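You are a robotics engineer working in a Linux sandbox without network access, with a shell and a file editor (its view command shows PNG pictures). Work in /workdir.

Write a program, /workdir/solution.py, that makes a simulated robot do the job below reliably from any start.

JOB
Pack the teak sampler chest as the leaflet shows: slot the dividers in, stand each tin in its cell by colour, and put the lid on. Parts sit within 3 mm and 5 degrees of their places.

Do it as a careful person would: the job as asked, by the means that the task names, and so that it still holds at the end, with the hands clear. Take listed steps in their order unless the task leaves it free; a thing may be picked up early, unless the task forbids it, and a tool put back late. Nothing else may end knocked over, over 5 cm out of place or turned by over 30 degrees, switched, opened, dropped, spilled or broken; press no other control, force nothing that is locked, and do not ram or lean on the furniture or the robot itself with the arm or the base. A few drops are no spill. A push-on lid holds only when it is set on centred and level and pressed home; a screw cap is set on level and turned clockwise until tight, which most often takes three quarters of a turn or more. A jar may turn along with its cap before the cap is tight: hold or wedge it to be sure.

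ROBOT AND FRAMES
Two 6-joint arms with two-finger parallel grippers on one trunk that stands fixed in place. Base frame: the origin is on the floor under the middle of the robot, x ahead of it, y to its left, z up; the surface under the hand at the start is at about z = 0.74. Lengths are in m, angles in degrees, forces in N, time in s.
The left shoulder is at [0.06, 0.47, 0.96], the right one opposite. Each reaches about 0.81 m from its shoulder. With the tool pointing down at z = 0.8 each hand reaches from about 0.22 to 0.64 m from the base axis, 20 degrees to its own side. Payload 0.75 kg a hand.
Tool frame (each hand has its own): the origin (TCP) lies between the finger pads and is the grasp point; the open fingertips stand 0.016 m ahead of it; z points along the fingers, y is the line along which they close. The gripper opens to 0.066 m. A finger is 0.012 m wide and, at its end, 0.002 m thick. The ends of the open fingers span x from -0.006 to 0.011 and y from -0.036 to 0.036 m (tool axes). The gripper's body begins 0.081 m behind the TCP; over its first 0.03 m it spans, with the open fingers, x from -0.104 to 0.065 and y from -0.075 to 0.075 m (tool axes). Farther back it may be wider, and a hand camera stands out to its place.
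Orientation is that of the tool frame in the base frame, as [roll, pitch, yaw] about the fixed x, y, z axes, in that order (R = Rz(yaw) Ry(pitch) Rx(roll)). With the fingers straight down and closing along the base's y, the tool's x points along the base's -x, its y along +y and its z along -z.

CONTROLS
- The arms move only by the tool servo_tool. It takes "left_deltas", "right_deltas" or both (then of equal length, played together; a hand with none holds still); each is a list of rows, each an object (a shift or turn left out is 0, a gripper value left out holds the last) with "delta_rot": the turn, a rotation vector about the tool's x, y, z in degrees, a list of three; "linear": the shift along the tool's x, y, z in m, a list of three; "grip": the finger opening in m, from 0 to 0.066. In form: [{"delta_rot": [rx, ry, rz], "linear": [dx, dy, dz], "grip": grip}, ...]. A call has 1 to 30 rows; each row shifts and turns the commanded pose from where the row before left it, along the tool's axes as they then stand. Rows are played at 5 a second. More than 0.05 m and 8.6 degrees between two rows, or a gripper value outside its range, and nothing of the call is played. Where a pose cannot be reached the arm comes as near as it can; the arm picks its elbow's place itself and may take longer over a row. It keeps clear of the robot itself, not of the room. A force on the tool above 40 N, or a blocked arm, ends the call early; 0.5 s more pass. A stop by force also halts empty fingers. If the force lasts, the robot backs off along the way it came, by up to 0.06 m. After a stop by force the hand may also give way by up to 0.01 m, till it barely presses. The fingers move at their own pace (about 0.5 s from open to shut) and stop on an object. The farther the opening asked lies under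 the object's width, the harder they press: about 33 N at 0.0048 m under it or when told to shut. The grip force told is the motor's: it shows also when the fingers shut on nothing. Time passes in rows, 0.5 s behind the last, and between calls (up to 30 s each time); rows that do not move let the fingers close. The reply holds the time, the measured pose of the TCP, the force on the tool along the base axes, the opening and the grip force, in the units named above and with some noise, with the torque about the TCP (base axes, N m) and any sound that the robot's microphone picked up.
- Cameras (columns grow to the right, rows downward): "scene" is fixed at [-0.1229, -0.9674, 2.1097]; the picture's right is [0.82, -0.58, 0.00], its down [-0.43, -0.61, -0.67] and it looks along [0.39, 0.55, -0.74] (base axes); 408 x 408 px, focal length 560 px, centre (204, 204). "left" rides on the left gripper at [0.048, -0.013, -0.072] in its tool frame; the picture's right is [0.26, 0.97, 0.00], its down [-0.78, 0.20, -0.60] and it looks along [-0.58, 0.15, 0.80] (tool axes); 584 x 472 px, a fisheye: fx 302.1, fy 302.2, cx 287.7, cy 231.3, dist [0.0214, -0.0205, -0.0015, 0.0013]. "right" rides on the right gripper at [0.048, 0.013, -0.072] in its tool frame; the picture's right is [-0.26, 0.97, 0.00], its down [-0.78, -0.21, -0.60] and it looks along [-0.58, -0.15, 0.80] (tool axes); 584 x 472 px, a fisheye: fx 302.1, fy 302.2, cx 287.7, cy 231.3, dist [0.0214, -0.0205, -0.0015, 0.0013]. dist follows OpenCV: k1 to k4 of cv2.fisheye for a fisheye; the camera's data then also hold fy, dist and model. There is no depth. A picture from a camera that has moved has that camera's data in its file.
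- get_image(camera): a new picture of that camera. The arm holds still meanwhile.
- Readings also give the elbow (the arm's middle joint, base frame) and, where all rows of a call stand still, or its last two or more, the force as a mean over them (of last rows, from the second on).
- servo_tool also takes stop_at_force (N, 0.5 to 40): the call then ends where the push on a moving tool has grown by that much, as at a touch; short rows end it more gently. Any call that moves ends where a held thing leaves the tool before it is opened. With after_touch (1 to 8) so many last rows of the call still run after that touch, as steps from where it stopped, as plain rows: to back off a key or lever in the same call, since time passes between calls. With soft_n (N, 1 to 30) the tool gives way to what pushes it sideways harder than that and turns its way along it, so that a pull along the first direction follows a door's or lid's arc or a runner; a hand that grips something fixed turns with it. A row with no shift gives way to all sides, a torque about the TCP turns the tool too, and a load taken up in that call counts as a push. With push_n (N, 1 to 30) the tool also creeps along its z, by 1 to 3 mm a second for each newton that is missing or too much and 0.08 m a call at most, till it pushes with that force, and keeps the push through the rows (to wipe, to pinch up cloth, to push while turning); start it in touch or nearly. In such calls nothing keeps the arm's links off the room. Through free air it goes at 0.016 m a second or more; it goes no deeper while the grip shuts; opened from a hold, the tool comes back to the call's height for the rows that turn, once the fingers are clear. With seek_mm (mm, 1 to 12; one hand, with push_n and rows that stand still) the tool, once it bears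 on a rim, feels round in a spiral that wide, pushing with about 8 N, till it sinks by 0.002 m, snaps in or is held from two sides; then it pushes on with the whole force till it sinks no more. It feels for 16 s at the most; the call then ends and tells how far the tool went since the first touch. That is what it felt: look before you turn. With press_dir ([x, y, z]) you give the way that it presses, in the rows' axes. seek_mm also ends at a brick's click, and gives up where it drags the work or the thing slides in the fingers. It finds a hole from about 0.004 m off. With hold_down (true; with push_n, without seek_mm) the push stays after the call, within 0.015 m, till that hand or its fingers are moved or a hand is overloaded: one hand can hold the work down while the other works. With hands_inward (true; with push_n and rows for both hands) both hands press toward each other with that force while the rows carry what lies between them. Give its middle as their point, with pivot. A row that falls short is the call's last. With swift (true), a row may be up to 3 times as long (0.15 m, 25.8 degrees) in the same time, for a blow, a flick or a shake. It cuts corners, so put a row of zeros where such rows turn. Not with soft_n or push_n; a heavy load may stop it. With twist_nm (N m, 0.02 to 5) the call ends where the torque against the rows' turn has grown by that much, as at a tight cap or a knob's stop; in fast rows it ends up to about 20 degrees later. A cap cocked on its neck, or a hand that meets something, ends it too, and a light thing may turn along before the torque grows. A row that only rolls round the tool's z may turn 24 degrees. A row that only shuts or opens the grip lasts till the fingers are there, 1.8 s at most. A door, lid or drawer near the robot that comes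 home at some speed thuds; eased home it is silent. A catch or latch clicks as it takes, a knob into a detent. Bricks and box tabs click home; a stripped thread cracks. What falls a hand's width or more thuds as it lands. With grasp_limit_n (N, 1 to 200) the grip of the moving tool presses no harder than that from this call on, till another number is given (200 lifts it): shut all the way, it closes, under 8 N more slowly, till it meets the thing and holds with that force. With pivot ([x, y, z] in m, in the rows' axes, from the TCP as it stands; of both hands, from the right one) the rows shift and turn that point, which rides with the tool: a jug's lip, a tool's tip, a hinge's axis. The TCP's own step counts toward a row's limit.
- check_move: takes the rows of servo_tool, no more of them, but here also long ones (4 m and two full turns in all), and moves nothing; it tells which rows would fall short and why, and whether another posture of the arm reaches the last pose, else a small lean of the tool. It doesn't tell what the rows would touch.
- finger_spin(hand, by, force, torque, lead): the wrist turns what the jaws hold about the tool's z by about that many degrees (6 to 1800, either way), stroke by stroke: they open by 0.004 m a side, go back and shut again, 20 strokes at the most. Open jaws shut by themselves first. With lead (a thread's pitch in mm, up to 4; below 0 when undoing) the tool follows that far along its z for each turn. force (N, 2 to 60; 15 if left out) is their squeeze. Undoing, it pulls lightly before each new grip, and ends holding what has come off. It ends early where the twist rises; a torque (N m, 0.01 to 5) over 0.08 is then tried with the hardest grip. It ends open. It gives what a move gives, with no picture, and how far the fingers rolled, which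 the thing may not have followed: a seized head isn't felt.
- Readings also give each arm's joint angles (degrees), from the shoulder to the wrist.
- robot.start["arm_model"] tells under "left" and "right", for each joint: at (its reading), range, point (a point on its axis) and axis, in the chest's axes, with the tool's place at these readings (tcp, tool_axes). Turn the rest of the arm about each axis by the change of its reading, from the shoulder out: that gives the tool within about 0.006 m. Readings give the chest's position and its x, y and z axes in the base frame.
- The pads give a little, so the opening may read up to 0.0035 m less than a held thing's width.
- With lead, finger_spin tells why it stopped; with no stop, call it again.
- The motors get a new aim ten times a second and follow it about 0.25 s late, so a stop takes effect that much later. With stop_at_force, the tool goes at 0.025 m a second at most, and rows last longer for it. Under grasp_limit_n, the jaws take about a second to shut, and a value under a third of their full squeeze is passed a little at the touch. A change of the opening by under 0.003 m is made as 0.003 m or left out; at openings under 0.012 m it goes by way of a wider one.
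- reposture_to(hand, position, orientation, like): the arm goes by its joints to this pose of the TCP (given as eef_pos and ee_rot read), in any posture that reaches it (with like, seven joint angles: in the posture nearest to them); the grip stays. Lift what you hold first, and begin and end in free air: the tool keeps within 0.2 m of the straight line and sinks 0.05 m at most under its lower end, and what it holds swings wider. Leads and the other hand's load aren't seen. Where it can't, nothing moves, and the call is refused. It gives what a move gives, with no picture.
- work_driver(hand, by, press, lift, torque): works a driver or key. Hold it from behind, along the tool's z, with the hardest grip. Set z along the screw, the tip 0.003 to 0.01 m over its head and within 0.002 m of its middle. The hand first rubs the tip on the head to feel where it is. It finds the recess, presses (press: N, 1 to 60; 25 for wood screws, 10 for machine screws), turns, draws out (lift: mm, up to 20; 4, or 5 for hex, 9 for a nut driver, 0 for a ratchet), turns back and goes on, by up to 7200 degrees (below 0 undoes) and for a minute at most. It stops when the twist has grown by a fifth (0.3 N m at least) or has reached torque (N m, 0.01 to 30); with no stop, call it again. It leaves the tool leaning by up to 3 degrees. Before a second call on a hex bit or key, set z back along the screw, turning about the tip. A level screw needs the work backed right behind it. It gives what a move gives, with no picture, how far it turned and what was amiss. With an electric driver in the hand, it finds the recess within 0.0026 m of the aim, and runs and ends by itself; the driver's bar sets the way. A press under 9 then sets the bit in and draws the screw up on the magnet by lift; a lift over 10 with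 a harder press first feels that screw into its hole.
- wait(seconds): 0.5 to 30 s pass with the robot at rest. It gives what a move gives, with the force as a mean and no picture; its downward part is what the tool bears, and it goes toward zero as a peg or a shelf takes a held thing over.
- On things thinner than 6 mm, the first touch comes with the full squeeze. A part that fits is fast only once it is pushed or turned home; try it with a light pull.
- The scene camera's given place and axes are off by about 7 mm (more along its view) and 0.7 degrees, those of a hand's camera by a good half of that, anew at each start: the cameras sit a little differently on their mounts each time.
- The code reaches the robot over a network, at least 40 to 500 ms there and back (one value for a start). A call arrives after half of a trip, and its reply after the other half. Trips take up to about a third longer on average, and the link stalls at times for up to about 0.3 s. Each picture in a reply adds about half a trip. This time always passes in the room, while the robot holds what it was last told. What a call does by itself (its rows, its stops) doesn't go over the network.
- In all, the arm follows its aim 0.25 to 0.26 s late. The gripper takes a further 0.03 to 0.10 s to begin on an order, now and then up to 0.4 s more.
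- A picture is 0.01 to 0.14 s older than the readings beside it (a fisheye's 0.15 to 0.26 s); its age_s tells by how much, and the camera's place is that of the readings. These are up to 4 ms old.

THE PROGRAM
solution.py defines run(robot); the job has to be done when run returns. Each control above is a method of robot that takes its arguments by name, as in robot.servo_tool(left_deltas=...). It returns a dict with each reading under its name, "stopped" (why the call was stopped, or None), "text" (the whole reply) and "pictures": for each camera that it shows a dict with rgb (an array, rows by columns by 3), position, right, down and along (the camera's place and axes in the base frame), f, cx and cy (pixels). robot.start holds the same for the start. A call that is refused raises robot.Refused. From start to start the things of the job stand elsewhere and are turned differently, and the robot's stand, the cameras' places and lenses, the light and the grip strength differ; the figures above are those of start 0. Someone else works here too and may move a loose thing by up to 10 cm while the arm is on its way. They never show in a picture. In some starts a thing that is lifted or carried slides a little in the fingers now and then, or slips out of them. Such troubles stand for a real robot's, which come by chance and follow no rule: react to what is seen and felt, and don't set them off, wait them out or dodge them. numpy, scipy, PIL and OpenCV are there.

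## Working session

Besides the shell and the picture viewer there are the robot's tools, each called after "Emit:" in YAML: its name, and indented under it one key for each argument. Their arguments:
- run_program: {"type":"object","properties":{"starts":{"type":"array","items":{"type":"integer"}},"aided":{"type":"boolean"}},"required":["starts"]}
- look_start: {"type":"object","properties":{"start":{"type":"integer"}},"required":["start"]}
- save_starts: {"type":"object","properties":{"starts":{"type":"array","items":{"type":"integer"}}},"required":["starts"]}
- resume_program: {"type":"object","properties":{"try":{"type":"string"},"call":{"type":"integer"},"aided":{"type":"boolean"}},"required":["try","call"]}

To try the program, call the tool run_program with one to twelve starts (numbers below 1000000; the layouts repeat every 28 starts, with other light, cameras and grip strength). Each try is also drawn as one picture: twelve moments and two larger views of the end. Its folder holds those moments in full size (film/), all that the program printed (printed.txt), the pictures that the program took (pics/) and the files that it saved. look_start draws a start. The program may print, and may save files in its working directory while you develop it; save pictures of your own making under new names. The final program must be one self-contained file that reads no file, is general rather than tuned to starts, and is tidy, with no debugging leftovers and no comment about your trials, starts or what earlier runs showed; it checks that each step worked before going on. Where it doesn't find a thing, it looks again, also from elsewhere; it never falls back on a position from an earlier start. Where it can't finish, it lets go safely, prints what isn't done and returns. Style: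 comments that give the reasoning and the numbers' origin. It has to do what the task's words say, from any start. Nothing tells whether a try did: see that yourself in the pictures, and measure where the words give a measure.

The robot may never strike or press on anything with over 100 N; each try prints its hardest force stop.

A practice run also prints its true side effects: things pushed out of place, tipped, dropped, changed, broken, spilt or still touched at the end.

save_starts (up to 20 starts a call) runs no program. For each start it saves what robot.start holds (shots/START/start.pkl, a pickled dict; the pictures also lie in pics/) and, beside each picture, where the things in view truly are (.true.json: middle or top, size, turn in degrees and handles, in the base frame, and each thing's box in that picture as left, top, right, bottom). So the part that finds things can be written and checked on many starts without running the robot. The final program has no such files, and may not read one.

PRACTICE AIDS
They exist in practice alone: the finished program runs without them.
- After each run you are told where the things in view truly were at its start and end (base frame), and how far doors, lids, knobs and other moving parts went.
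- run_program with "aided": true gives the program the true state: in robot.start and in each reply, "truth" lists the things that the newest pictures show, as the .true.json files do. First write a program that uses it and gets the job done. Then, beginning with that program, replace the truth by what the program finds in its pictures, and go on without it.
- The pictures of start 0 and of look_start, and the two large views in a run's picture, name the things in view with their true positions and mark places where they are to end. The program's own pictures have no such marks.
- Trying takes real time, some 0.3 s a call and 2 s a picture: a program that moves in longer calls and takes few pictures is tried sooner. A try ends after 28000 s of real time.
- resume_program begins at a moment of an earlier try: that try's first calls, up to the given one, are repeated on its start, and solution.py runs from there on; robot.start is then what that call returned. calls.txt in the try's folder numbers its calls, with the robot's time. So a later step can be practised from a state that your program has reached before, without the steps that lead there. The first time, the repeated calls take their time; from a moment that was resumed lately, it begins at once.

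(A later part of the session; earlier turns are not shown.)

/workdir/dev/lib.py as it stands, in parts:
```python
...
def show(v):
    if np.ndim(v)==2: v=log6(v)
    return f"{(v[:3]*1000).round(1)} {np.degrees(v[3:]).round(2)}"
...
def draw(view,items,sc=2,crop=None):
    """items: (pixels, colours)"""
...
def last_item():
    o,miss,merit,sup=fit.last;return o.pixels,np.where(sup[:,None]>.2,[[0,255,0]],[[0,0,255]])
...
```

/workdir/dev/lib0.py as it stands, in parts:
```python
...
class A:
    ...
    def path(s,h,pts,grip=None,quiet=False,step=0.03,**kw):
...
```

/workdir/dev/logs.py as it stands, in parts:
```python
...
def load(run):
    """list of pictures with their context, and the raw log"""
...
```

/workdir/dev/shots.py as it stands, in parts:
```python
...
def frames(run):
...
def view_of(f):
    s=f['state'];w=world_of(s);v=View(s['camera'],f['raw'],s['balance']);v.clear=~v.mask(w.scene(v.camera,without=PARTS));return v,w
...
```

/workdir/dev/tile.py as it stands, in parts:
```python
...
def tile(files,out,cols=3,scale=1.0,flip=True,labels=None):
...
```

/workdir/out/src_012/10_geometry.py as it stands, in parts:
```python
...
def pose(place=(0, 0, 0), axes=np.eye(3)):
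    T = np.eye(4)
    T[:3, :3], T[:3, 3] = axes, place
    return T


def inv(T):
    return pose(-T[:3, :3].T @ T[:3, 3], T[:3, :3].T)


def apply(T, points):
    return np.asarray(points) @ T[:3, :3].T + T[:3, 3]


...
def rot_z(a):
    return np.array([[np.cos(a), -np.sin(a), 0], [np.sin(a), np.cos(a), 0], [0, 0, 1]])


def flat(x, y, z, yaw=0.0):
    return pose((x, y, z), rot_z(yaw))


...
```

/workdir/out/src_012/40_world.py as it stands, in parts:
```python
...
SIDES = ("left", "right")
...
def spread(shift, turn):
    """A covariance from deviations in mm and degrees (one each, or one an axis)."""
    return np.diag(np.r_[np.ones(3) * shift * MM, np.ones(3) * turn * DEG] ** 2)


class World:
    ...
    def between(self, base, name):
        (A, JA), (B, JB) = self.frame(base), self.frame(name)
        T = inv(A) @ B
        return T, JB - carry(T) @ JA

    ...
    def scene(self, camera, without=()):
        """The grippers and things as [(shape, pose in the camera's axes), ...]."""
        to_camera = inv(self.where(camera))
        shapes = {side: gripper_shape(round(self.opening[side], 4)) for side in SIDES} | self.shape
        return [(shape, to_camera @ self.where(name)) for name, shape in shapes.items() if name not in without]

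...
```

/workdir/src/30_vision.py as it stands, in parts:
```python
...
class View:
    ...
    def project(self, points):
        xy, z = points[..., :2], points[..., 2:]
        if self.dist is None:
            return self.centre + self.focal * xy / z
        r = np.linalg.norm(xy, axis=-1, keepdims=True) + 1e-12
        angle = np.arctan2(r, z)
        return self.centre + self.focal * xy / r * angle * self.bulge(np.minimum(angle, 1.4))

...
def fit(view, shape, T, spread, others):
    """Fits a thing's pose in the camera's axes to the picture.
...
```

```bash
cd /workdir && cat > dev/lidtrace.py <<'E'
import sys,pickle,numpy as np
np.set_printoptions(suppress=True,linewidth=200,precision=1)
log=pickle.load(open(f'/workdir/runs/{sys.argv[1]}/log.pkl','rb'));c=-1;lo,hi=int(sys.argv[2]),int(sys.argv[3]);tr=''
for n,kw,r in log:
    if n!='note':
        c+=1;T={t['name']:t for t in r.get('truth',[])}
        if 'teak lid' in T and 'teak chest' in T:
            ch,l=T['teak chest'],T['teak lid'];a=np.radians(ch['yaw']);R=np.array([[np.cos(a),np.sin(a)],[-np.sin(a),np.cos(a)]])
            tr=f"true {R@(np.array(l['centre'][:2])-ch['centre'][:2])*1000} z {l['centre'][2]*1000-811:.0f} yaw {(l['yaw']-ch['yaw']+90)%180-90:.0f} tilt {l['tilt']} chest {ch['centre'][:2]} {ch['yaw']}"
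        continue
    if lo<=kw['call']<=hi:
        if kw['name']=='phase': print(kw['call'],kw['text'][:75].ljust(75),tr)
        if kw['name']=='move' and len(sys.argv)>4: print('      way',np.degrees(kw['way']).round(2).tolist(),'miss',np.degrees(kw['miss']).round(2).tolist())
E
python3 dev/lidtrace.py 013_start9 392 456 m;python3 dev/lidtrace.py 013_start0 336 421
```

```text
392   gripped 21.4 miss 0.9 0.2                                                 true [ 360.3 -240.7] z -36 yaw -83 tilt 0 chest [0.307, -0.007] 89.0
      way [0.0, -6.63, -5.17, 0.02, 11.8, -0.04] miss [0.1, 0.74, -0.1, 0.01, 0.16, -0.07]
394 carry lid                                                                   true [ 361.2 -239.7] z 37 yaw -83 tilt 0 chest [0.307, -0.007] 89.0
      way [-0.0, -0.66, -1.07, 0.0, 1.73, -0.01] miss [0.02, 0.46, 0.33, -0.22, -0.23, 0.12]
      way [-49.66, 5.45, -10.78, 0.52, 4.32, 48.36] miss [-0.49, 0.14, 0.19, 0.31, 0.1, -0.64]
      way [0.81, 2.19, 1.13, -0.27, -3.86, -0.29] miss [-0.02, 0.13, 0.08, -0.22, 0.04, -0.04]
      way [0.0, 0.0, 0.9, 0.24, -1.74, 0.05] miss [0.04, 0.13, 0.29, -0.01, -0.26, 0.17]
402   hover 3.4 entry [-0.29 -1.13] [ 0.25 -0.05 -0.53] miss [0.88 1.98]        true [-1. -1.] z 11 yaw 0 tilt 1 chest [0.307, -0.007] 89.0
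      way [0.19, 0.17, -0.68, -0.2, 0.48, -0.29] miss [-0.01, 0.26, -0.09, -0.12, 0.15, -0.03]
405   hover 3.4 entry [ 0.11 -0.81] [ 0.    0.07 -0.05] miss [0.17 0.89]        true [-1. -2.] z 11 yaw 1 tilt 1 chest [0.307, -0.007] 89.0
      way [0.1, -0.19, 0.01, -0.04, -0.07, 0.06] miss [0.01, 0.19, -0.04, 0.13, -0.17, 0.02]
408   hover 3.9 entry [0.92 1.25] [ 0.28 -0.18 -0.03] miss [0.96 1.3 ]          true [-1.9 -4. ] z 11 yaw 1 tilt 1 chest [0.307, -0.007] 89.0
      way [0.01, -0.15, 0.03, -0.17, 0.28, 0.02] miss [0.01, 0.12, 0.31, 0.13, -0.45, 0.0]
411   hover 2.7 entry [0.36 1.06] [ 0.32 -0.24 -0.06] miss [0.42 1.15]          true [-0.9 -3. ] z 9 yaw 1 tilt 1 chest [0.307, -0.007] 89.0
      way [0.0, 0.0, -0.37, -0.18, 0.53, -0.01] miss [-0.01, -0.04, 0.36, 0.18, -0.48, -0.0]
414   hover 3.2 entry [0.37 1.04] [ 0.36 -0.26 -0.04] miss [0.42 1.11]          true [-0.9 -3. ] z 10 yaw 1 tilt 1 chest [0.307, -0.007] 89.0
      way [0.01, 0.0, -0.46, -0.2, 0.61, 0.02] miss [-0.0, -0.11, 0.2, 0.2, 0.2, 0.01]
417   hover 5.5 entry [-2.25 -0.36] [ 0.05  0.37 -0.08] miss [2.33 0.48]        true [ 1. -2.] z 12 yaw 1 tilt 0 chest [0.307, -0.007] 89.0
      way [0.03, 0.21, -0.33, -0.23, -0.15, 0.01] miss [-0.01, -0.25, 0.34, -0.06, -0.13, -0.02]
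420   hover 5.4 entry [-0.24 -0.95] [-0.01 -0.07 -0.03] miss [0.27 1.  ]        true [-1. -2.] z 12 yaw 1 tilt 1 chest [0.307, -0.007] 89.0
      way [0.06, 0.24, -0.41, 0.05, 0.24, 0.02] miss [0.01, -0.1, 0.15, 0.19, 0.09, 0.1]
423   hover 5.1 entry [-1.55  0.68] [ 0.2   0.24 -0.14] miss [1.7 0.9]          true [ 0.1 -4. ] z 12 yaw 1 tilt 0 chest [0.307, -0.007] 89.0
      way [0.0, 0.0, -0.23, -0.3, -0.01, -0.06] miss [0.03, 0.08, 0.07, 0.25, -0.0, -0.2]
426   hover 5.0 entry [-0.98  1.04] [0.26 0.14 0.17] miss [1.17 1.31]           true [ 0.1 -4. ] z 12 yaw 1 tilt 0 chest [0.307, -0.007] 89.0
      way [-0.0, 0.0, -0.16, -0.3, 0.07, 0.24] miss [-0.0, 0.23, -0.47, 0.12, 0.42, -0.29]
429   hover 6.2 entry [-0.32  0.15] [0.01 0.25 0.22] miss [0.56 0.5 ]           true [-0.9 -3. ] z 13 yaw 1 tilt 1 chest [0.307, -0.007] 89.0
      way [0.0, 1.25, 0.0, 0.0, 0.0, 0.0] miss [0.24, -0.47, -0.01, -0.45, -0.33, 0.64]
432   dipped to 8.0: 8.1 [ 0.4  0.1  6.8 -1.  -0.1 -0. ]                        true [-0.9 -3. ] z 6 yaw 1 tilt 2 chest [0.307, -0.007] 89.0
      way [0.0, -0.31, -0.4, 0.0, 0.71, -0.0] miss [-0.06, 0.23, -0.28, 0.14, 0.32, -0.17]
      way [-0.38, -1.08, 1.58, 0.83, -1.79, -0.51] miss [0.04, 0.83, -0.63, 0.04, 0.54, 0.02]
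436   hover 0.6 entry [0.29 0.85] [-0.16  0.1   0.05] miss [0.35 0.93]          true [-0.9 -3. ] z 8 yaw 1 tilt 1 chest [0.307, -0.007] 89.0
      way [-0.11, -0.83, 0.64, 0.1, -0.46, -0.09] miss [0.1, 0.77, -0.58, -0.1, 0.46, 0.07]
439   hover 1.0 entry [0.26 0.71] [-0.15  0.1   0.06] miss [0.33 0.81]          true [-0.9 -3. ] z 8 yaw 1 tilt 1 chest [0.307, -0.007] 89.0
      way [-0.1, -0.76, 0.59, 0.09, -0.43, -0.06] miss [0.07, 0.5, -0.25, -0.09, 0.36, 0.04]
442   hover 1.7 entry [-0.61  0.09] [-0.16  0.16  0.03] miss [0.64 0.13]        true [ 0.1 -3. ] z 9 yaw 1 tilt 1 chest [0.307, -0.007] 89.0
      way [-0.07, -0.49, 0.24, 0.07, -0.33, -0.06] miss [-0.03, 0.05, 0.46, 0.07, -0.32, -0.09]
445   hover 2.6 entry [-0.5  -0.19] [ 0.1  -0.08  0.09] miss [0.6  0.33]        true [ 0. -2.] z 10 yaw 1 tilt 1 chest [0.307, -0.007] 89.0
      way [0.0, 0.88, 0.0, 0.0, 0.0, 0.0] miss [-0.01, -0.13, 0.13, -0.08, -0.17, 0.1]
448   dipped to 8.0: 3.9 [-1.  -1.3  2.7 -0.1 -0.7 -0.8]                        true [ 1. -1.] z 2 yaw 0 tilt 1 chest [0.307, -0.007] 89.0
      way [-0.11, 1.44, -1.59, 0.41, 0.77, -1.0] miss [-0.11, -0.62, 0.41, -0.09, -0.01, 0.52]
451   pushed 1.7 [ 0.4 -0.9  0.9  0.6 -0.  -1. ]                                true [ 0. -1.] z 0 yaw 0 tilt 0 chest [0.307, -0.007] 89.0
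455   pressed 2.0 [ 0.9 -0.6  1.1  0.7 -0.1 -1.1]                               true [0. 0.] z 0 yaw 0 tilt 0 chest [0.308, -0.007] 89.0
      way [0.0, -0.33, -0.37, -0.0, 0.7, 0.02] miss [-0.04, 0.19, -0.04, -0.01, 0.08, -0.12]
336   gripped 21.3 miss 0.7 0.2                                                 true [ 337. -268.] z -36 yaw -89 tilt 0 chest [0.316, -0.003] 90.0
338 carry lid                                                                   true [ 337. -267.] z 44 yaw -88 tilt 0 chest [0.316, -0.003] 90.0
346   hover 4.6 entry [1.54 2.11] [ 0.19 -0.67 -0.16] miss [1.72 2.36]          true [-1. -0.] z 12 yaw 1 tilt 0 chest [0.316, -0.003] 90.0
349   hover 1.8 entry [0.34 0.58] [ 0.1   0.07 -0.25] miss [0.61 0.97]          true [-1. -1.] z 9 yaw 1 tilt 1 chest [0.316, -0.003] 90.0
352   hover 3.9 entry [0.6  0.07] [ 0.02 -0.12 -0.23] miss [0.86 0.44]          true [-1. -2.] z 11 yaw 1 tilt 1 chest [0.316, -0.003] 90.0
355   hover 4.6 entry [-0.1  -0.64] [-0.12  0.02  0.01] miss [0.11 0.66]        true [-2. -2.] z 12 yaw 1 tilt 1 chest [0.316, -0.003] 90.0
358   hover 5.0 entry [-0.13  0.65] [ 0.01 -0.02  0.26] miss [0.41 1.05]        true [-2. -2.] z 12 yaw 1 tilt 1 chest [0.316, -0.003] 90.0
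361   hover 5.0 entry [0.29 1.12] [-0.1  -0.05  0.02] miss [0.31 1.15]          true [-2. -2.] z 13 yaw 1 tilt 1 chest [0.316, -0.003] 90.0
364   hover 4.6 entry [1.13 0.48] [ 0.11  0.06 -0.14] miss [1.28 0.7 ]          true [-1. -3.] z 13 yaw 1 tilt 1 chest [0.316, -0.003] 90.0
367   hover 4.5 entry [ 0.96 -1.2 ] [-0.22 -0.23 -0.14] miss [1.11 1.42]        true [-2. -5.] z 13 yaw 1 tilt 1 chest [0.316, -0.003] 90.0
370   hover 1.4 entry [-0.27 -0.04] [-0.22  0.13  0.09] miss [0.37 0.19]        true [-2. -3.] z 10 yaw 2 tilt 1 chest [0.316, -0.003] 90.0
373   dipped to 8.0: 8.3 [ 1.   0.6  6.   0.6 -1.  -0.1]                        true [-1. -3.] z 7 yaw 2 tilt 1 chest [0.316, -0.003] 90.0
377   hover 0.6 entry [-0.12  0.  ] [-0.06  0.01  0.24] miss [0.39 0.39]        true [-2. -3.] z 9 yaw 2 tilt 1 chest [0.316, -0.003] 90.0
380   dipped to 8.0: 8.7 [ 0.8 -0.7  5.7  1.  -1.2  0.9]                        true [-2. -3.] z 7 yaw 2 tilt 2 chest [0.316, -0.003] 90.0
384   hover 1.4 entry [-0.77  0.15] [0.13 0.1  0.28] miss [1.08 0.59]           true [-3. -1.] z 10 yaw 1 tilt 1 chest [0.316, -0.003] 90.0
387   hover 2.1 entry [-0.6   0.83] [0.1  0.05 0.13] miss [0.74 1.03]           true [-3. -1.] z 11 yaw 1 tilt 1 chest [0.316, -0.003] 90.0
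390   hover 3.8 entry [-0.06  0.93] [ 0.09  0.08 -0.21] miss [0.29 1.27]        true [-2. -2.] z 12 yaw 1 tilt 1 chest [0.316, -0.003] 90.0
393   hover 4.5 entry [-0.06  0.81] [0.03 0.04 0.03] miss [0.1  0.86]           true [-3. -2.] z 13 yaw 1 tilt 1 chest [0.316, -0.003] 90.0
396   hover 4.9 entry [0.23 1.01] [-0.06 -0.01  0.02] miss [0.25 1.03]          true [-3. -2.] z 14 yaw 1 tilt 1 chest [0.316, -0.003] 90.0
399   hover 7.4 entry [-0.2   0.32] [-0.07 -0.09  0.06] miss [0.27 0.43]        true [-4. -3.] z 17 yaw 1 tilt 1 chest [0.316, -0.003] 90.0
402   dipped to 8.0: 7.4 [ 0.5 -3.   6.   0.  -0.9  0.7]                        true [-2. -3.] z 7 yaw 1 tilt 1 chest [0.316, -0.003] 90.0
406   hover 4.6 entry [0.47 1.44] [ 0.   -0.07 -0.17] miss [0.66 1.71]          true [-3. -1.] z 14 yaw 1 tilt 1 chest [0.316, -0.003] 90.0
409   hover 5.1 entry [0.29 1.13] [ 0.11  0.07 -0.29] miss [0.62 1.59]          true [-3. -2.] z 15 yaw 1 tilt 1 chest [0.316, -0.003] 90.0
412     wider chest 0.48 0.67 [-5.4 -2.3  2.7  0.1  1.4  0.8]                   true [-4. -3.] z 17 yaw 1 tilt 2 chest [0.316, -0.003] 90.0
412   hover 3.6 entry [3.37 2.44] [-0.16 -0.99 -0.82] miss [4.28 3.73]          true [-4. -3.] z 17 yaw 1 tilt 2 chest [0.316, -0.003] 90.0
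415   hover 4.2 entry [-0.02 -0.07] [-0.24 -0.21 -0.27] miss [0.33 0.51]        true [-7. -5.] z 17 yaw 1 tilt 2 chest [0.316, -0.003] 90.0
418     wider chest 0.35 0.51 [-8.8 -4.   7.3 -0.1  0.7  1.2]                   true [-6. -5.] z 10 yaw 2 tilt 1 chest [0.316, -0.003] 90.0
418   dipped to 8.0: 1.1 [ 8.7  3.6 -2.4  0.  -2.2 -1.2]                        true [-6. -5.] z 10 yaw 2 tilt 1 chest [0.316, -0.003] 90.0
421   pushed 4.0 [ 1.5 -1.8 -0.6 -0.7 -2.5  0.9]                                true [-12. -10.] z 11 yaw 3 tilt 0 chest [0.316, -0.003] 90.0
```

```bash
cd /workdir && python3 dev/shots.py 013_start9 "[428,429,450,451,454,455]" 2 1.3 1
```

```text
(no output)
```

View /workdir/out/t.png

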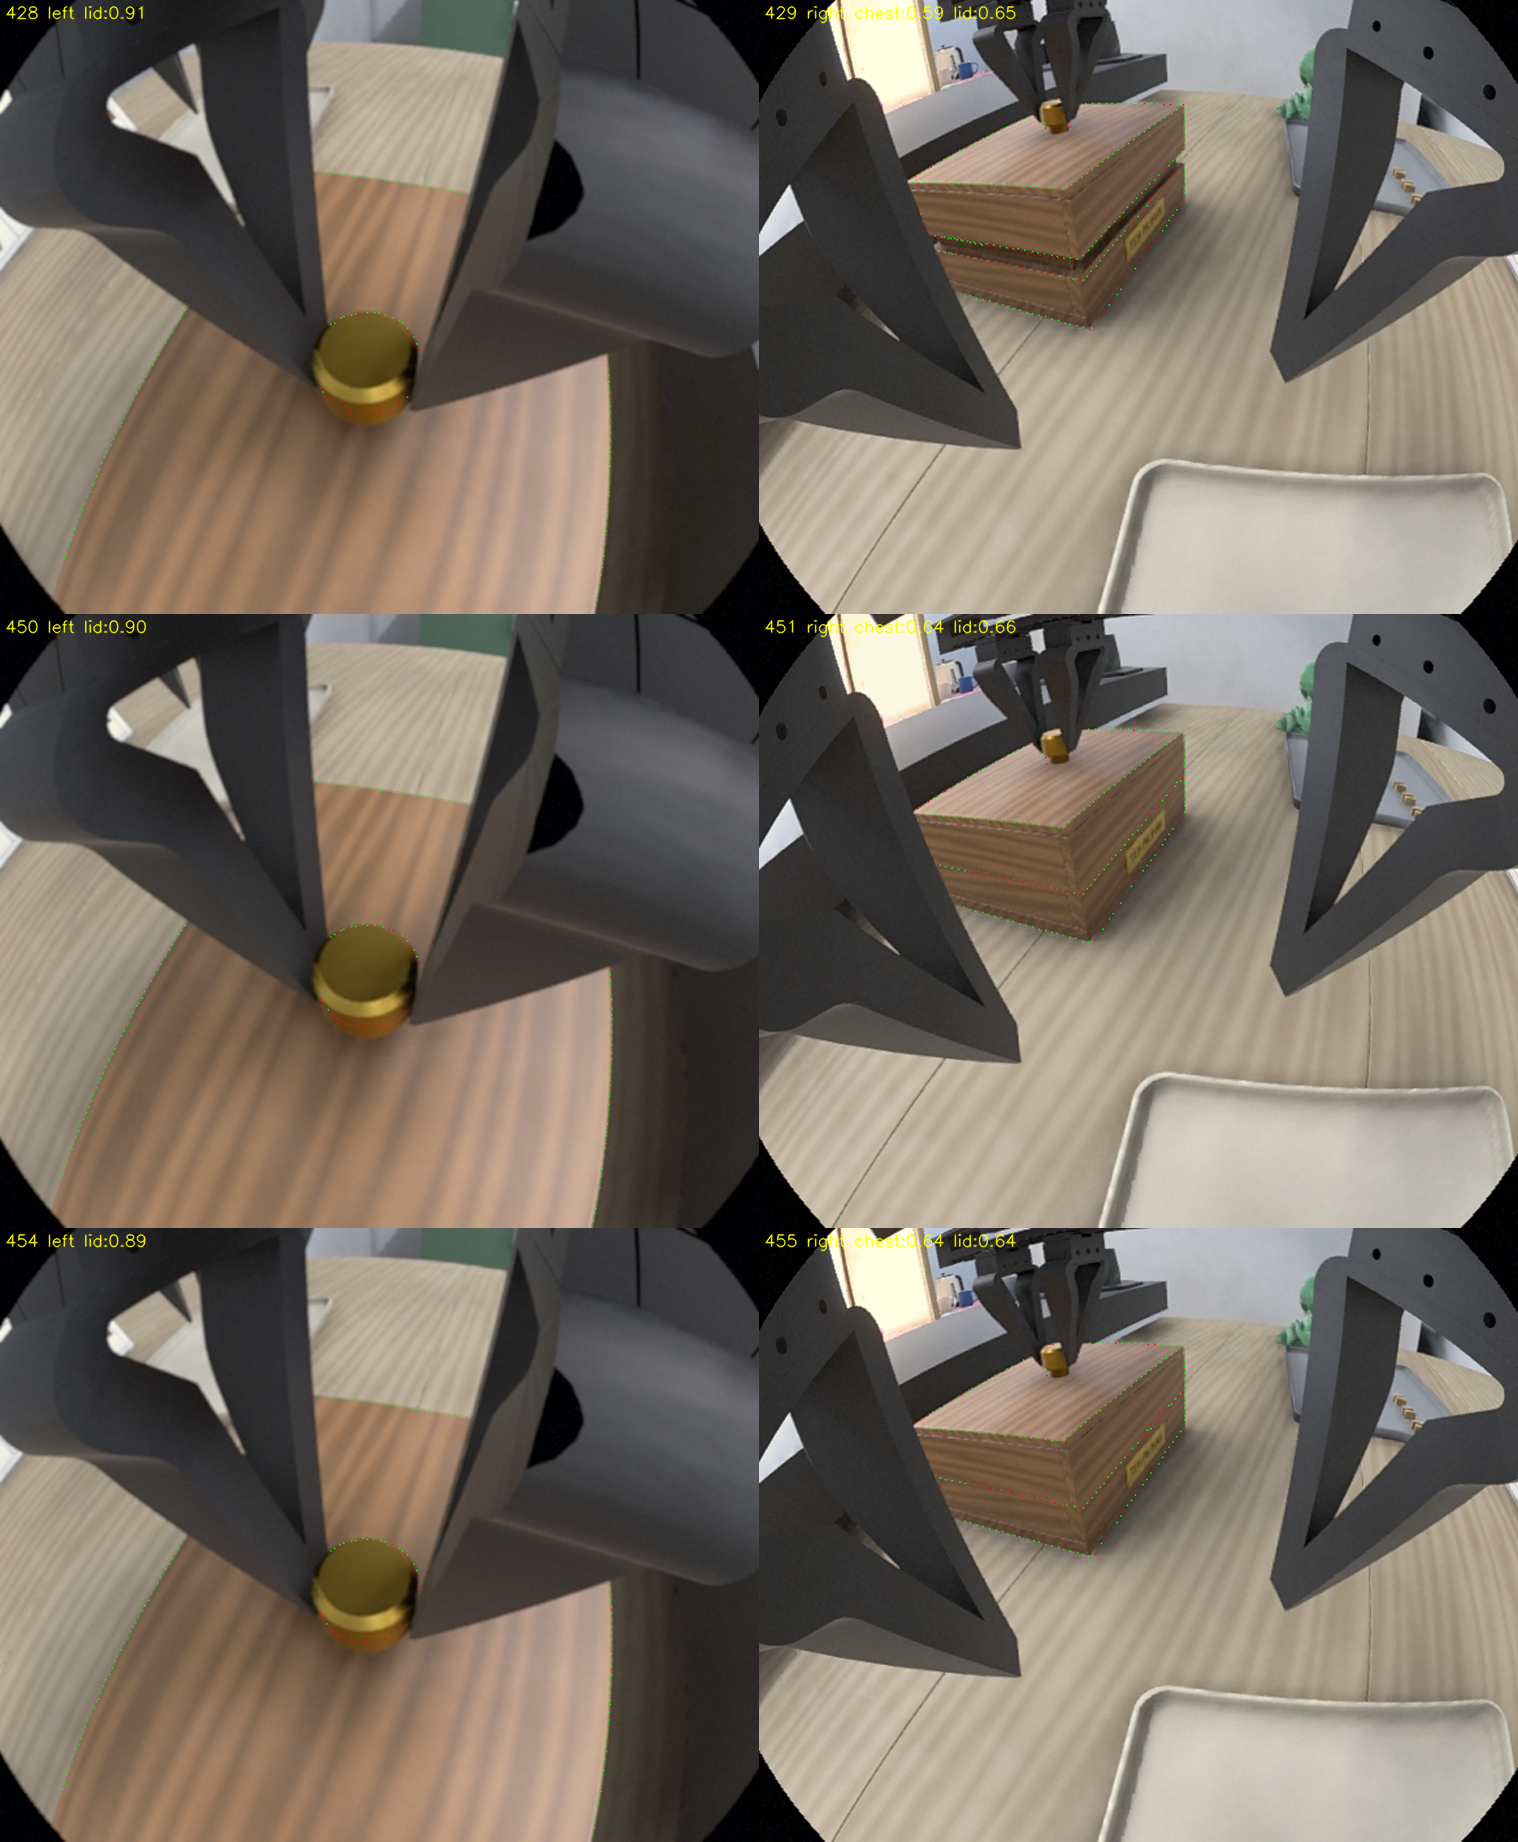

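```bash
cd /workdir && cat > dev/lidfit.py <<'E'
# free fits of chest and lid in the observer's pictures, against the chest as it was seen with its rim in view
import sys;sys.path.insert(0,'/workdir/dev')
from shots import *
ims=[]
for run in ('013_start9','013_start0','012_start2','012_start5','012_start9'):
    F=frames(run);cs=[c for c,f in F.items() if 'state' in f and f['state']['parent'].get('lid') in SIDES and f['state']['parent']['lid']!=f['h']]
    print(run);ref=None
    for c in cs[:1]+cs[1:14:2]+cs[-1:]:
        f=F[c];v,w=view_of(f);out=[];P={}
        for n in ('chest','lid'):
            T=w.between(v.camera,n)[0];r=fit(v,w.shape[n],T,spread(2,1),w.scene(v.camera,[n]));P[n]=r.pose;P[n+'0']=T
            if ref is None and n=='chest': ref=r.pose
            if c in (cs[0],cs[-1]) and run in('013_start9','012_start2'): ims.append(draw(v,[last_item()],3,(v.project(apply(w.between(v.camera,'chest')[0],[0,0,.05])),760,700)))
        t,ch=f['truth']['teak lid'],f['truth']['teak chest'];a=np.radians(ch['yaw'])
        tr=rot_z(-a)[:2,:2]@(np.array(t['centre'][:2])-ch['centre'][:2])*1000
        def rel(A,B):
            D=inv(A)@B
            if D[0,0]<0: D=D@flat(0,0,0,np.pi)
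            D=D@pose((0,0,.031));D[2,3]-=.071;return show(D)
        print(c,'true',tr.round(),round(t['centre'][2]*1000-811),(t['yaw']-ch['yaw']+90)%180-90,'| ekf',rel(P['chest0'],P['lid0']),'| free',rel(ref,P['lid']),'| chest ekf',show(inv(ref)@P['chest0']))
tile(ims[:4],'/workdir/out/t.png',2,1,flip=False)
E
python3 dev/lidfit.py | sed 's/  */ /g'
```

```text
013_start9
398 true [1. 7.] 46 -1.0 | ekf [ 1.8 8.2 46.5] [ 0.02 -0.6 -1.13] | free [ 2.4 8.7 46.2] [-0.13 -0.49 -1.23] | chest ekf [-0.1 -0. -0.2] [-0.1 0.12 0.01]
402 true [-1. -1.] 11 0.0 | ekf [-0.5 0.8 11.4] [-0.42 0.37 -0.53] | free [ 0. -0.2 11. ] [-0.51 0.34 -0.24] | chest ekf [ 0.5 -1.2 -0.4] [-0.03 0. 0.3 ]
408 true [-2. -4.] 11 1.0 | ekf [-1.7 -1.6 11.9] [-0.47 0.55 -0.03] | free [-1.2 -3.2 11.6] [-0.38 0.54 0.47] | chest ekf [ 0.9 -1.2 -0.4] [ 0.13 -0.06 0.43]
414 true [-1. -3.] 10 1.0 | ekf [-1. -1.2 11.2] [-0.52 0.56 -0.04] | free [ 0.1 -2.8 10.9] [-0.35 0.43 0.45] | chest ekf [ 1.4 -1.1 -0.3] [ 0.23 -0.18 0.43]
420 true [-1. -2.] 12 1.0 | ekf [-0.9 0.3 13.4] [-0.25 0.57 -0.03] | free [-0. -1.5 13.6] [0.01 0.32 0.46] | chest ekf [ 1.5 -1.3 0.3] [ 0.29 -0.25 0.49]
426 true [ 0. -4.] 12 1.0 | ekf [-0.2 -1.5 13. ] [-0.51 0.33 0.17] | free [ 0.6 -3.6 14. ] [-0.22 0.07 0.79] | chest ekf [ 1.3 -1.5 0.9] [ 0.37 -0.24 0.55]
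432 true [-1. -3.] 6 1.0 | ekf [-0.4 -0.7 6.8] [ 0.97 0.09 -0.01] | free [ 0.2 -2.9 8.1] [ 1.3 -0.15 0.57] | chest ekf [ 1. -1.6 1.3] [ 0.42 -0.26 0.61]
439 true [-1. -3.] 8 1.0 | ekf [-0.5 -0.9 9. ] [ 0.1 -0.01 0.06] | free [-3.2 -4.3 11.2] [0.32 0. 0.85] | chest ekf [ 1.3 -1.5 1.4] [ 0.41 -0.35 0.59]
620 true [1. 0.] 0 0.0 | ekf [-0.3 0.5 2.1] [-0.16 0.28 -0.92] | free [ 1.3 -2.7 4.9] [-0.13 -0.43 -0.3 ] | chest ekf [ 3.4 -2.7 2.6] [ 0.12 -0.84 0.65]
013_start0
342 true [1. 3.] 45 0.0 | ekf [ 2.1 3.2 45.1] [ 0.59 -0.82 -0.41] | free [ 2.4 3.4 45. ] [ 0.56 -1.01 -0.53] | chest ekf [ 0.3 0. -0. ] [-0.02 -0.11 0. ]
346 true [-1. -0.] 12 1.0 | ekf [ 0.1 1.4 12.6] [-0.04 -0.24 -0.16] | free [ 0.3 0.8 12.8] [-0.11 -0.52 0.1 ] | chest ekf [ 0.5 -0.6 0.1] [-0.01 -0.2 0.23]
352 true [-1. -2.] 11 1.0 | ekf [-0.4 -0.4 11.9] [-0.17 0.24 -0.23] | free [ 0.2 -1.3 12. ] [-0.01 -0.08 0.2 ] | chest ekf [ 0.9 -0.6 0. ] [ 0.18 -0.27 0.43]
358 true [-2. -2.] 12 1.0 | ekf [-1.3 0. 13. ] [-0.24 0.45 0.26] | free [-0.8 -1.4 13.4] [-0.03 0.24 0.88] | chest ekf [ 1. -1.1 0.4] [ 0.22 -0.23 0.55]
364 true [-1. -3.] 13 1.0 | ekf [ 0.1 -0.1 12.6] [-0.12 0.49 -0.14] | free [ 0.5 -2.3 14.3] [0.3 0.39 0.66] | chest ekf [ 0.1 -1.8 1.9] [ 0.45 -0.1 0.79]
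370 true [-2. -3.] 10 2.0 | ekf [-0.5 -0.1 9.4] [-0.29 0.25 0.09] | free [-1. -2.8 11.8] [0.23 0.19 0.94] | chest ekf [-0.4 -1.6 2.4] [0.6 0.01 0.91]
377 true [-2. -3.] 9 2.0 | ekf [-0.2 -0. 8.6] [-0.09 0.06 0.24] | free [-1.3 -2.8 11.4] [0.52 0.02 1.37] | chest ekf [-0.6 -1.6 2.6] [0.65 0.02 1.07]
384 true [-3. -1.] 10 1.0 | ekf [-1. -0.1 9.4] [0.06 0.23 0.28] | free [-1.7 -1.4 12.7] [0.48 0.13 0.79] | chest ekf [-0.5 -0.6 3.3] [ 0.46 -0.11 0.49]
563 true [ 0. -1.] 0 0.0 | ekf [-0.4 0.4 -1. ] [ 0.16 -0.64 -0.36] | free [-0.5 -1.4 2.5] [-0.55 -0.38 0. ] | chest ekf [-0.6 -2.8 3.6] [-0.73 0.29 0.39]
012_start2
393 true [4. 3.] 44 0.0 | ekf [ 3.9 3.3 44.4] [ 0.76 -0.34 -0.12] | free [ 4.7 3.9 44. ] [ 0.6 -0.53 -0.34] | chest ekf [ 0.5 0.2 -0.2] [-0.05 -0.13 -0.05]
397 true [1. 0.] 7 0.0 | ekf [-1.4 0. 7.8] [-0.56 0.08 -0.23] | free [-3.1 -1.1 8.1] [-0.6 -0.04 0.02] | chest ekf [ 0.5 0.1 -0.4] [ 0.17 -0.13 0.09]
403 true [ 0. -1.] 11 1.0 | ekf [ 0.3 0.1 11.7] [-0.25 0.27 -0.18] | free [ 1.4 -0.1 10.9] [ 0.16 -0.05 -0.05] | chest ekf [ 0.9 0.2 -0.7] [ 0.48 -0.27 0.2 ]
409 true [ 0. -1.] 4 1.0 | ekf [0.9 1. 4.7] [-0.03 0.22 -0.35] | free [ 1.1 -0. 4.4] [ 0.73 -0.04 0.14] | chest ekf [ 0.4 -0. -0.3] [ 0.7 -0.26 0.51]
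412 true [ 0. -1.] 1 0.0 | ekf [0.1 0.9 1.2] [ 0.09 -0.28 -0.87] | free [-0.4 -0.3 1. ] [ 0.89 -0.54 -0.3 ] | chest ekf [ 0.3 -0.1 -0.4] [ 0.8 -0.28 0.58]
012_start5
422 true [-2. -1.] 42 0.0 | ekf [-3.9 -2.2 41.8] [-0.77 0.6 -0.25] | free [-4.6 -2.6 41.6] [-0.74 0.71 -0.43] | chest ekf [-0.2 -0.1 -0.1] [-0.01 0.07 0. ]
426 true [3. 2.] 11 0.0 | ekf [ 1.8 1.1 11.5] [ 0.21 -0.2 -0.4 ] | free [ 1.4 1.2 11.7] [ 0.34 -0.01 -0.39] | chest ekf [-0.4 0.2 0.2] [0.02 0.11 0.07]
432 true [3. 1.] 11 0.0 | ekf [ 1.7 0.7 11.2] [-0.03 -0.33 0.18] | free [ 0.7 0.9 11.6] [ 0.14 -0.1 0.23] | chest ekf [-1. 0.4 0.4] [0.1 0.17 0.13]
438 true [-0. -1.] 0 0.0 | ekf [-1. -1.2 0.8] [-0.07 0.32 -0.49] | free [-1.7 -1.1 1.3] [ 0.11 0.55 -0.4 ] | chest ekf [-1.4 0.1 0.4] [0.14 0.22 0.15]
441 true [0. 0.] 0 0.0 | ekf [-0.5 -0.8 0.5] [-0.06 0.34 -0.21] | free [-1.1 -0.7 1.3] [ 0.15 0.55 -0.26] | chest ekf [-1.3 0.2 0.8] [ 0.23 0.23 -0.07]
012_start9
385 true [3. 8.] 43 0.0 | ekf [ 4.3 8.8 43.3] [ 0.9 -0.24 -0.09] | free [ 5. 9.2 43. ] [ 0.84 -0.19 -0.21] | chest ekf [ 0.1 0.1 -0.1] [-0.01 0.05 -0.01]
389 true [-0. 1.] 9 0.0 | ekf [0.9 1.6 9.8] [-0.15 -0.16 -0.41] | free [1.3 1.4 9.4] [-0.15 -0.17 -0.29] | chest ekf [ 0.5 -0.1 -0.4] [0.07 0.03 0.11]
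395 true [-1. -2.] 11 0.0 | ekf [-0.7 -0.2 12.3] [-0.21 0.47 -0.18] | free [ 0.3 -1. 11.8] [-0.02 0.22 0.17] | chest ekf [ 1.3 -0.4 -0.5] [ 0.24 -0.19 0.37]
401 true [-1. -0.] 0 0.0 | ekf [0.2 0.8 0.4] [-0.16 -0.08 -0.1 ] | free [0.8 0.8 0.5] [-0.05 -0.39 -0.09] | chest ekf [ 1.1 0.3 -0. ] [ 0.13 -0.26 0.07]
401 true [-1. -0.] 0 0.0 | ekf [0.2 0.8 0.4] [-0.16 -0.08 -0.1 ] | free [0.8 0.8 0.5] [-0.05 -0.39 -0.09] | chest ekf [ 1.1 0.3 -0. ] [ 0.13 -0.26 0.07]
```

View /workdir/out/t.png

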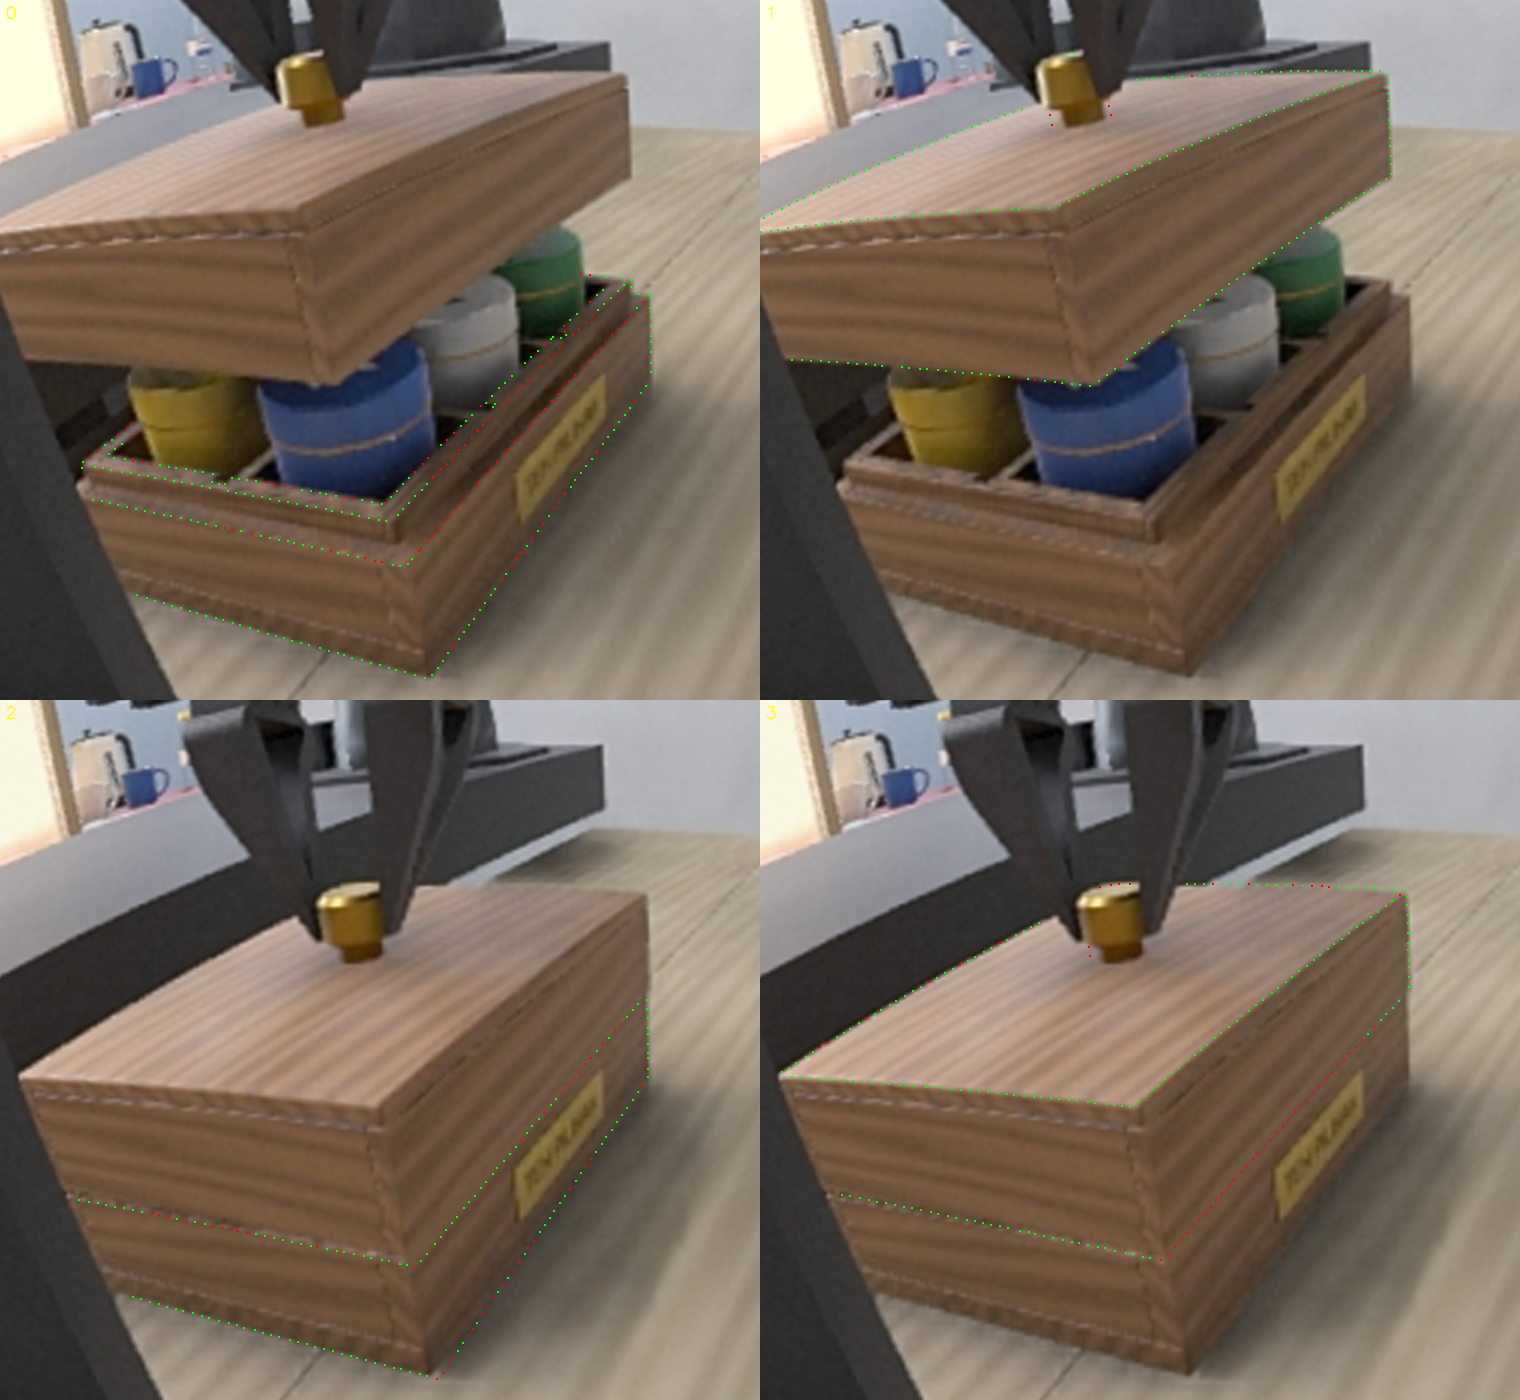

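```bash
cd /workdir && python3 - <<'E'
import sys;sys.path.insert(0,'/workdir/dev')
from shots import *
for run,lo,hi in (('013_start9',376,621),('013_start0',325,420)):
    log=pickle.load(open(f'/workdir/runs/{run}/log.pkl','rb'));c=-1;k=0;prev=None
    for n,kw,r in log:
        if n=='note': continue
        c+=1
        if lo<=c<=hi and 'right_eef_pos' in r and (n!='get_image'):
            k+=1
            if k%5==0 or 'right_deltas' in kw: print(c,n[:5],'R' if 'right_deltas' in kw else ' ',r['time'],r['right_eef_pos'],r['right_ee_rot'],r['right_joint angles'])
E
```

```text
378 servo R 494.0 [0.4688, -0.2763, 0.9955] [176.2, -2.9, -157.6] [23.6, 21.0, 0.0, 73.7, 3.8, 88.2, 1.0]
382 servo R 501.7 [0.4557, -0.1914, 0.8646] [177.9, 16.1, -54.1] [28.7, 34.5, 0.0, 78.5, 16.5, 72.0, -103.4]
383 servo R 502.9 [0.4566, -0.191, 0.8541] [178.3, 16.0, -54.1] [28.8, 35.3, 0.0, 79.2, 16.6, 70.1, -103.8]
392 servo   513.5 [0.4549, -0.1913, 0.8513] [177.9, 16.0, -54.1] [28.9, 35.5, 0.0, 79.5, 16.6, 70.0, -103.8]
400 servo   525.5 [0.4546, -0.1911, 0.8495] [177.7, 16.0, -54.1] [28.9, 35.6, 0.0, 79.6, 16.6, 69.9, -103.8]
415 servo   534.2 [0.454, -0.191, 0.8488] [177.6, 16.0, -54.1] [28.9, 35.7, 0.0, 79.6, 16.6, 69.9, -103.8]
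430 servo   543.3 [0.454, -0.1912, 0.8479] [177.6, 16.0, -54.1] [28.9, 35.8, 0.0, 79.6, 16.6, 69.9, -103.8]
443 servo   551.4 [0.4539, -0.1912, 0.8474] [177.5, 16.0, -54.1] [28.9, 35.9, 0.0, 79.6, 16.6, 69.9, -103.8]
456 servo   561.2 [0.4538, -0.1913, 0.8468] [177.5, 16.0, -54.2] [28.9, 35.9, 0.0, 79.6, 16.6, 69.9, -103.8]
469 servo   569.4 [0.4535, -0.1912, 0.8466] [177.4, 16.0, -54.2] [28.9, 36.0, 0.0, 79.6, 16.6, 69.9, -103.8]
484 servo   578.4 [0.4534, -0.1912, 0.8463] [177.4, 16.0, -54.2] [28.9, 36.0, 0.0, 79.6, 16.6, 69.9, -103.8]
497 servo   587.1 [0.4535, -0.1912, 0.846] [177.4, 16.0, -54.2] [28.9, 36.0, 0.0, 79.6, 16.6, 69.9, -103.8]
512 servo   596.1 [0.4535, -0.1912, 0.8459] [177.3, 16.0, -54.2] [28.9, 36.0, 0.0, 79.6, 16.6, 69.9, -103.8]
525 servo   604.8 [0.4534, -0.1912, 0.8457] [177.3, 16.1, -54.2] [28.9, 36.1, 0.0, 79.6, 16.6, 69.9, -103.8]
540 servo   614.0 [0.4534, -0.1913, 0.8456] [177.3, 16.1, -54.2] [28.9, 36.1, 0.0, 79.6, 16.6, 69.9, -103.8]
553 servo   622.3 [0.4534, -0.1914, 0.8454] [177.3, 16.1, -54.2] [28.9, 36.1, 0.0, 79.6, 16.6, 69.9, -103.8]
568 servo   631.7 [0.4534, -0.1914, 0.8453] [177.3, 16.1, -54.2] [28.9, 36.1, 0.0, 79.6, 16.6, 69.9, -103.8]
578 servo   640.1 [0.4533, -0.1914, 0.8452] [177.3, 16.1, -54.2] [28.9, 36.1, 0.0, 79.6, 16.6, 69.9, -103.8]
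593 servo   649.6 [0.4533, -0.1914, 0.8452] [177.3, 16.1, -54.2] [28.9, 36.1, 0.0, 79.6, 16.6, 69.9, -103.8]
606 servo   657.9 [0.4533, -0.1914, 0.8451] [177.3, 16.1, -54.2] [28.9, 36.1, 0.0, 79.6, 16.6, 69.9, -103.8]
621 servo   667.2 [0.4533, -0.1914, 0.8451] [177.3, 16.1, -54.2] [28.9, 36.1, 0.0, 79.6, 16.6, 69.9, -103.8]
325 servo R 439.1 [0.3385, 0.056, 0.8578] [-178.9, 7.0, -132.8] [63.1, 52.9, 0.0, 44.2, -3.1, 76.5, 16.5]
326 servo R 440.6 [0.2849, -0.0151, 0.8993] [-178.7, 1.7, -116.2] [64.2, 32.9, 0.0, 72.8, -1.3, 72.8, 0.7]
328 servo R 444.6 [0.4688, -0.1772, 0.8598] [-178.0, 10.5, -50.1] [31.4, 35.4, 0.0, 76.9, 11.5, 67.7, -102.7]
329 servo R 445.8 [0.467, -0.1785, 0.8492] [-178.1, 10.5, -50.0] [31.4, 36.0, 0.0, 78.1, 11.6, 66.1, -103.2]
330 servo   448.8 [0.467, -0.1788, 0.8485] [-178.2, 10.5, -50.0] [31.4, 36.0, 0.0, 78.2, 11.6, 66.1, -103.2]
339 servo   458.9 [0.4669, -0.1795, 0.8468] [-178.4, 10.5, -50.1] [31.3, 36.2, 0.0, 78.3, 11.6, 66.0, -103.2]
350 servo   470.4 [0.4665, -0.1799, 0.8453] [-178.5, 10.6, -50.2] [31.3, 36.3, 0.0, 78.3, 11.7, 65.9, -103.3]
365 servo   478.9 [0.4663, -0.1798, 0.8445] [-178.6, 10.6, -50.2] [31.3, 36.4, 0.0, 78.3, 11.7, 65.9, -103.3]
378 servo   487.7 [0.4664, -0.1802, 0.8439] [-178.7, 10.6, -50.2] [31.3, 36.5, 0.0, 78.3, 11.7, 65.9, -103.3]
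391 servo   495.7 [0.4662, -0.18, 0.8437] [-178.7, 10.6, -50.3] [31.3, 36.5, 0.0, 78.3, 11.7, 65.9, -103.3]
404 servo   504.2 [0.4662, -0.1799, 0.8431] [-178.7, 10.7, -50.3] [31.3, 36.6, 0.0, 78.3, 11.7, 65.9, -103.3]
419 servo   513.4 [0.4661, -0.18, 0.8428] [-178.8, 10.7, -50.3] [31.3, 36.6, 0.0, 78.3, 11.7, 65.9, -103.3]
```

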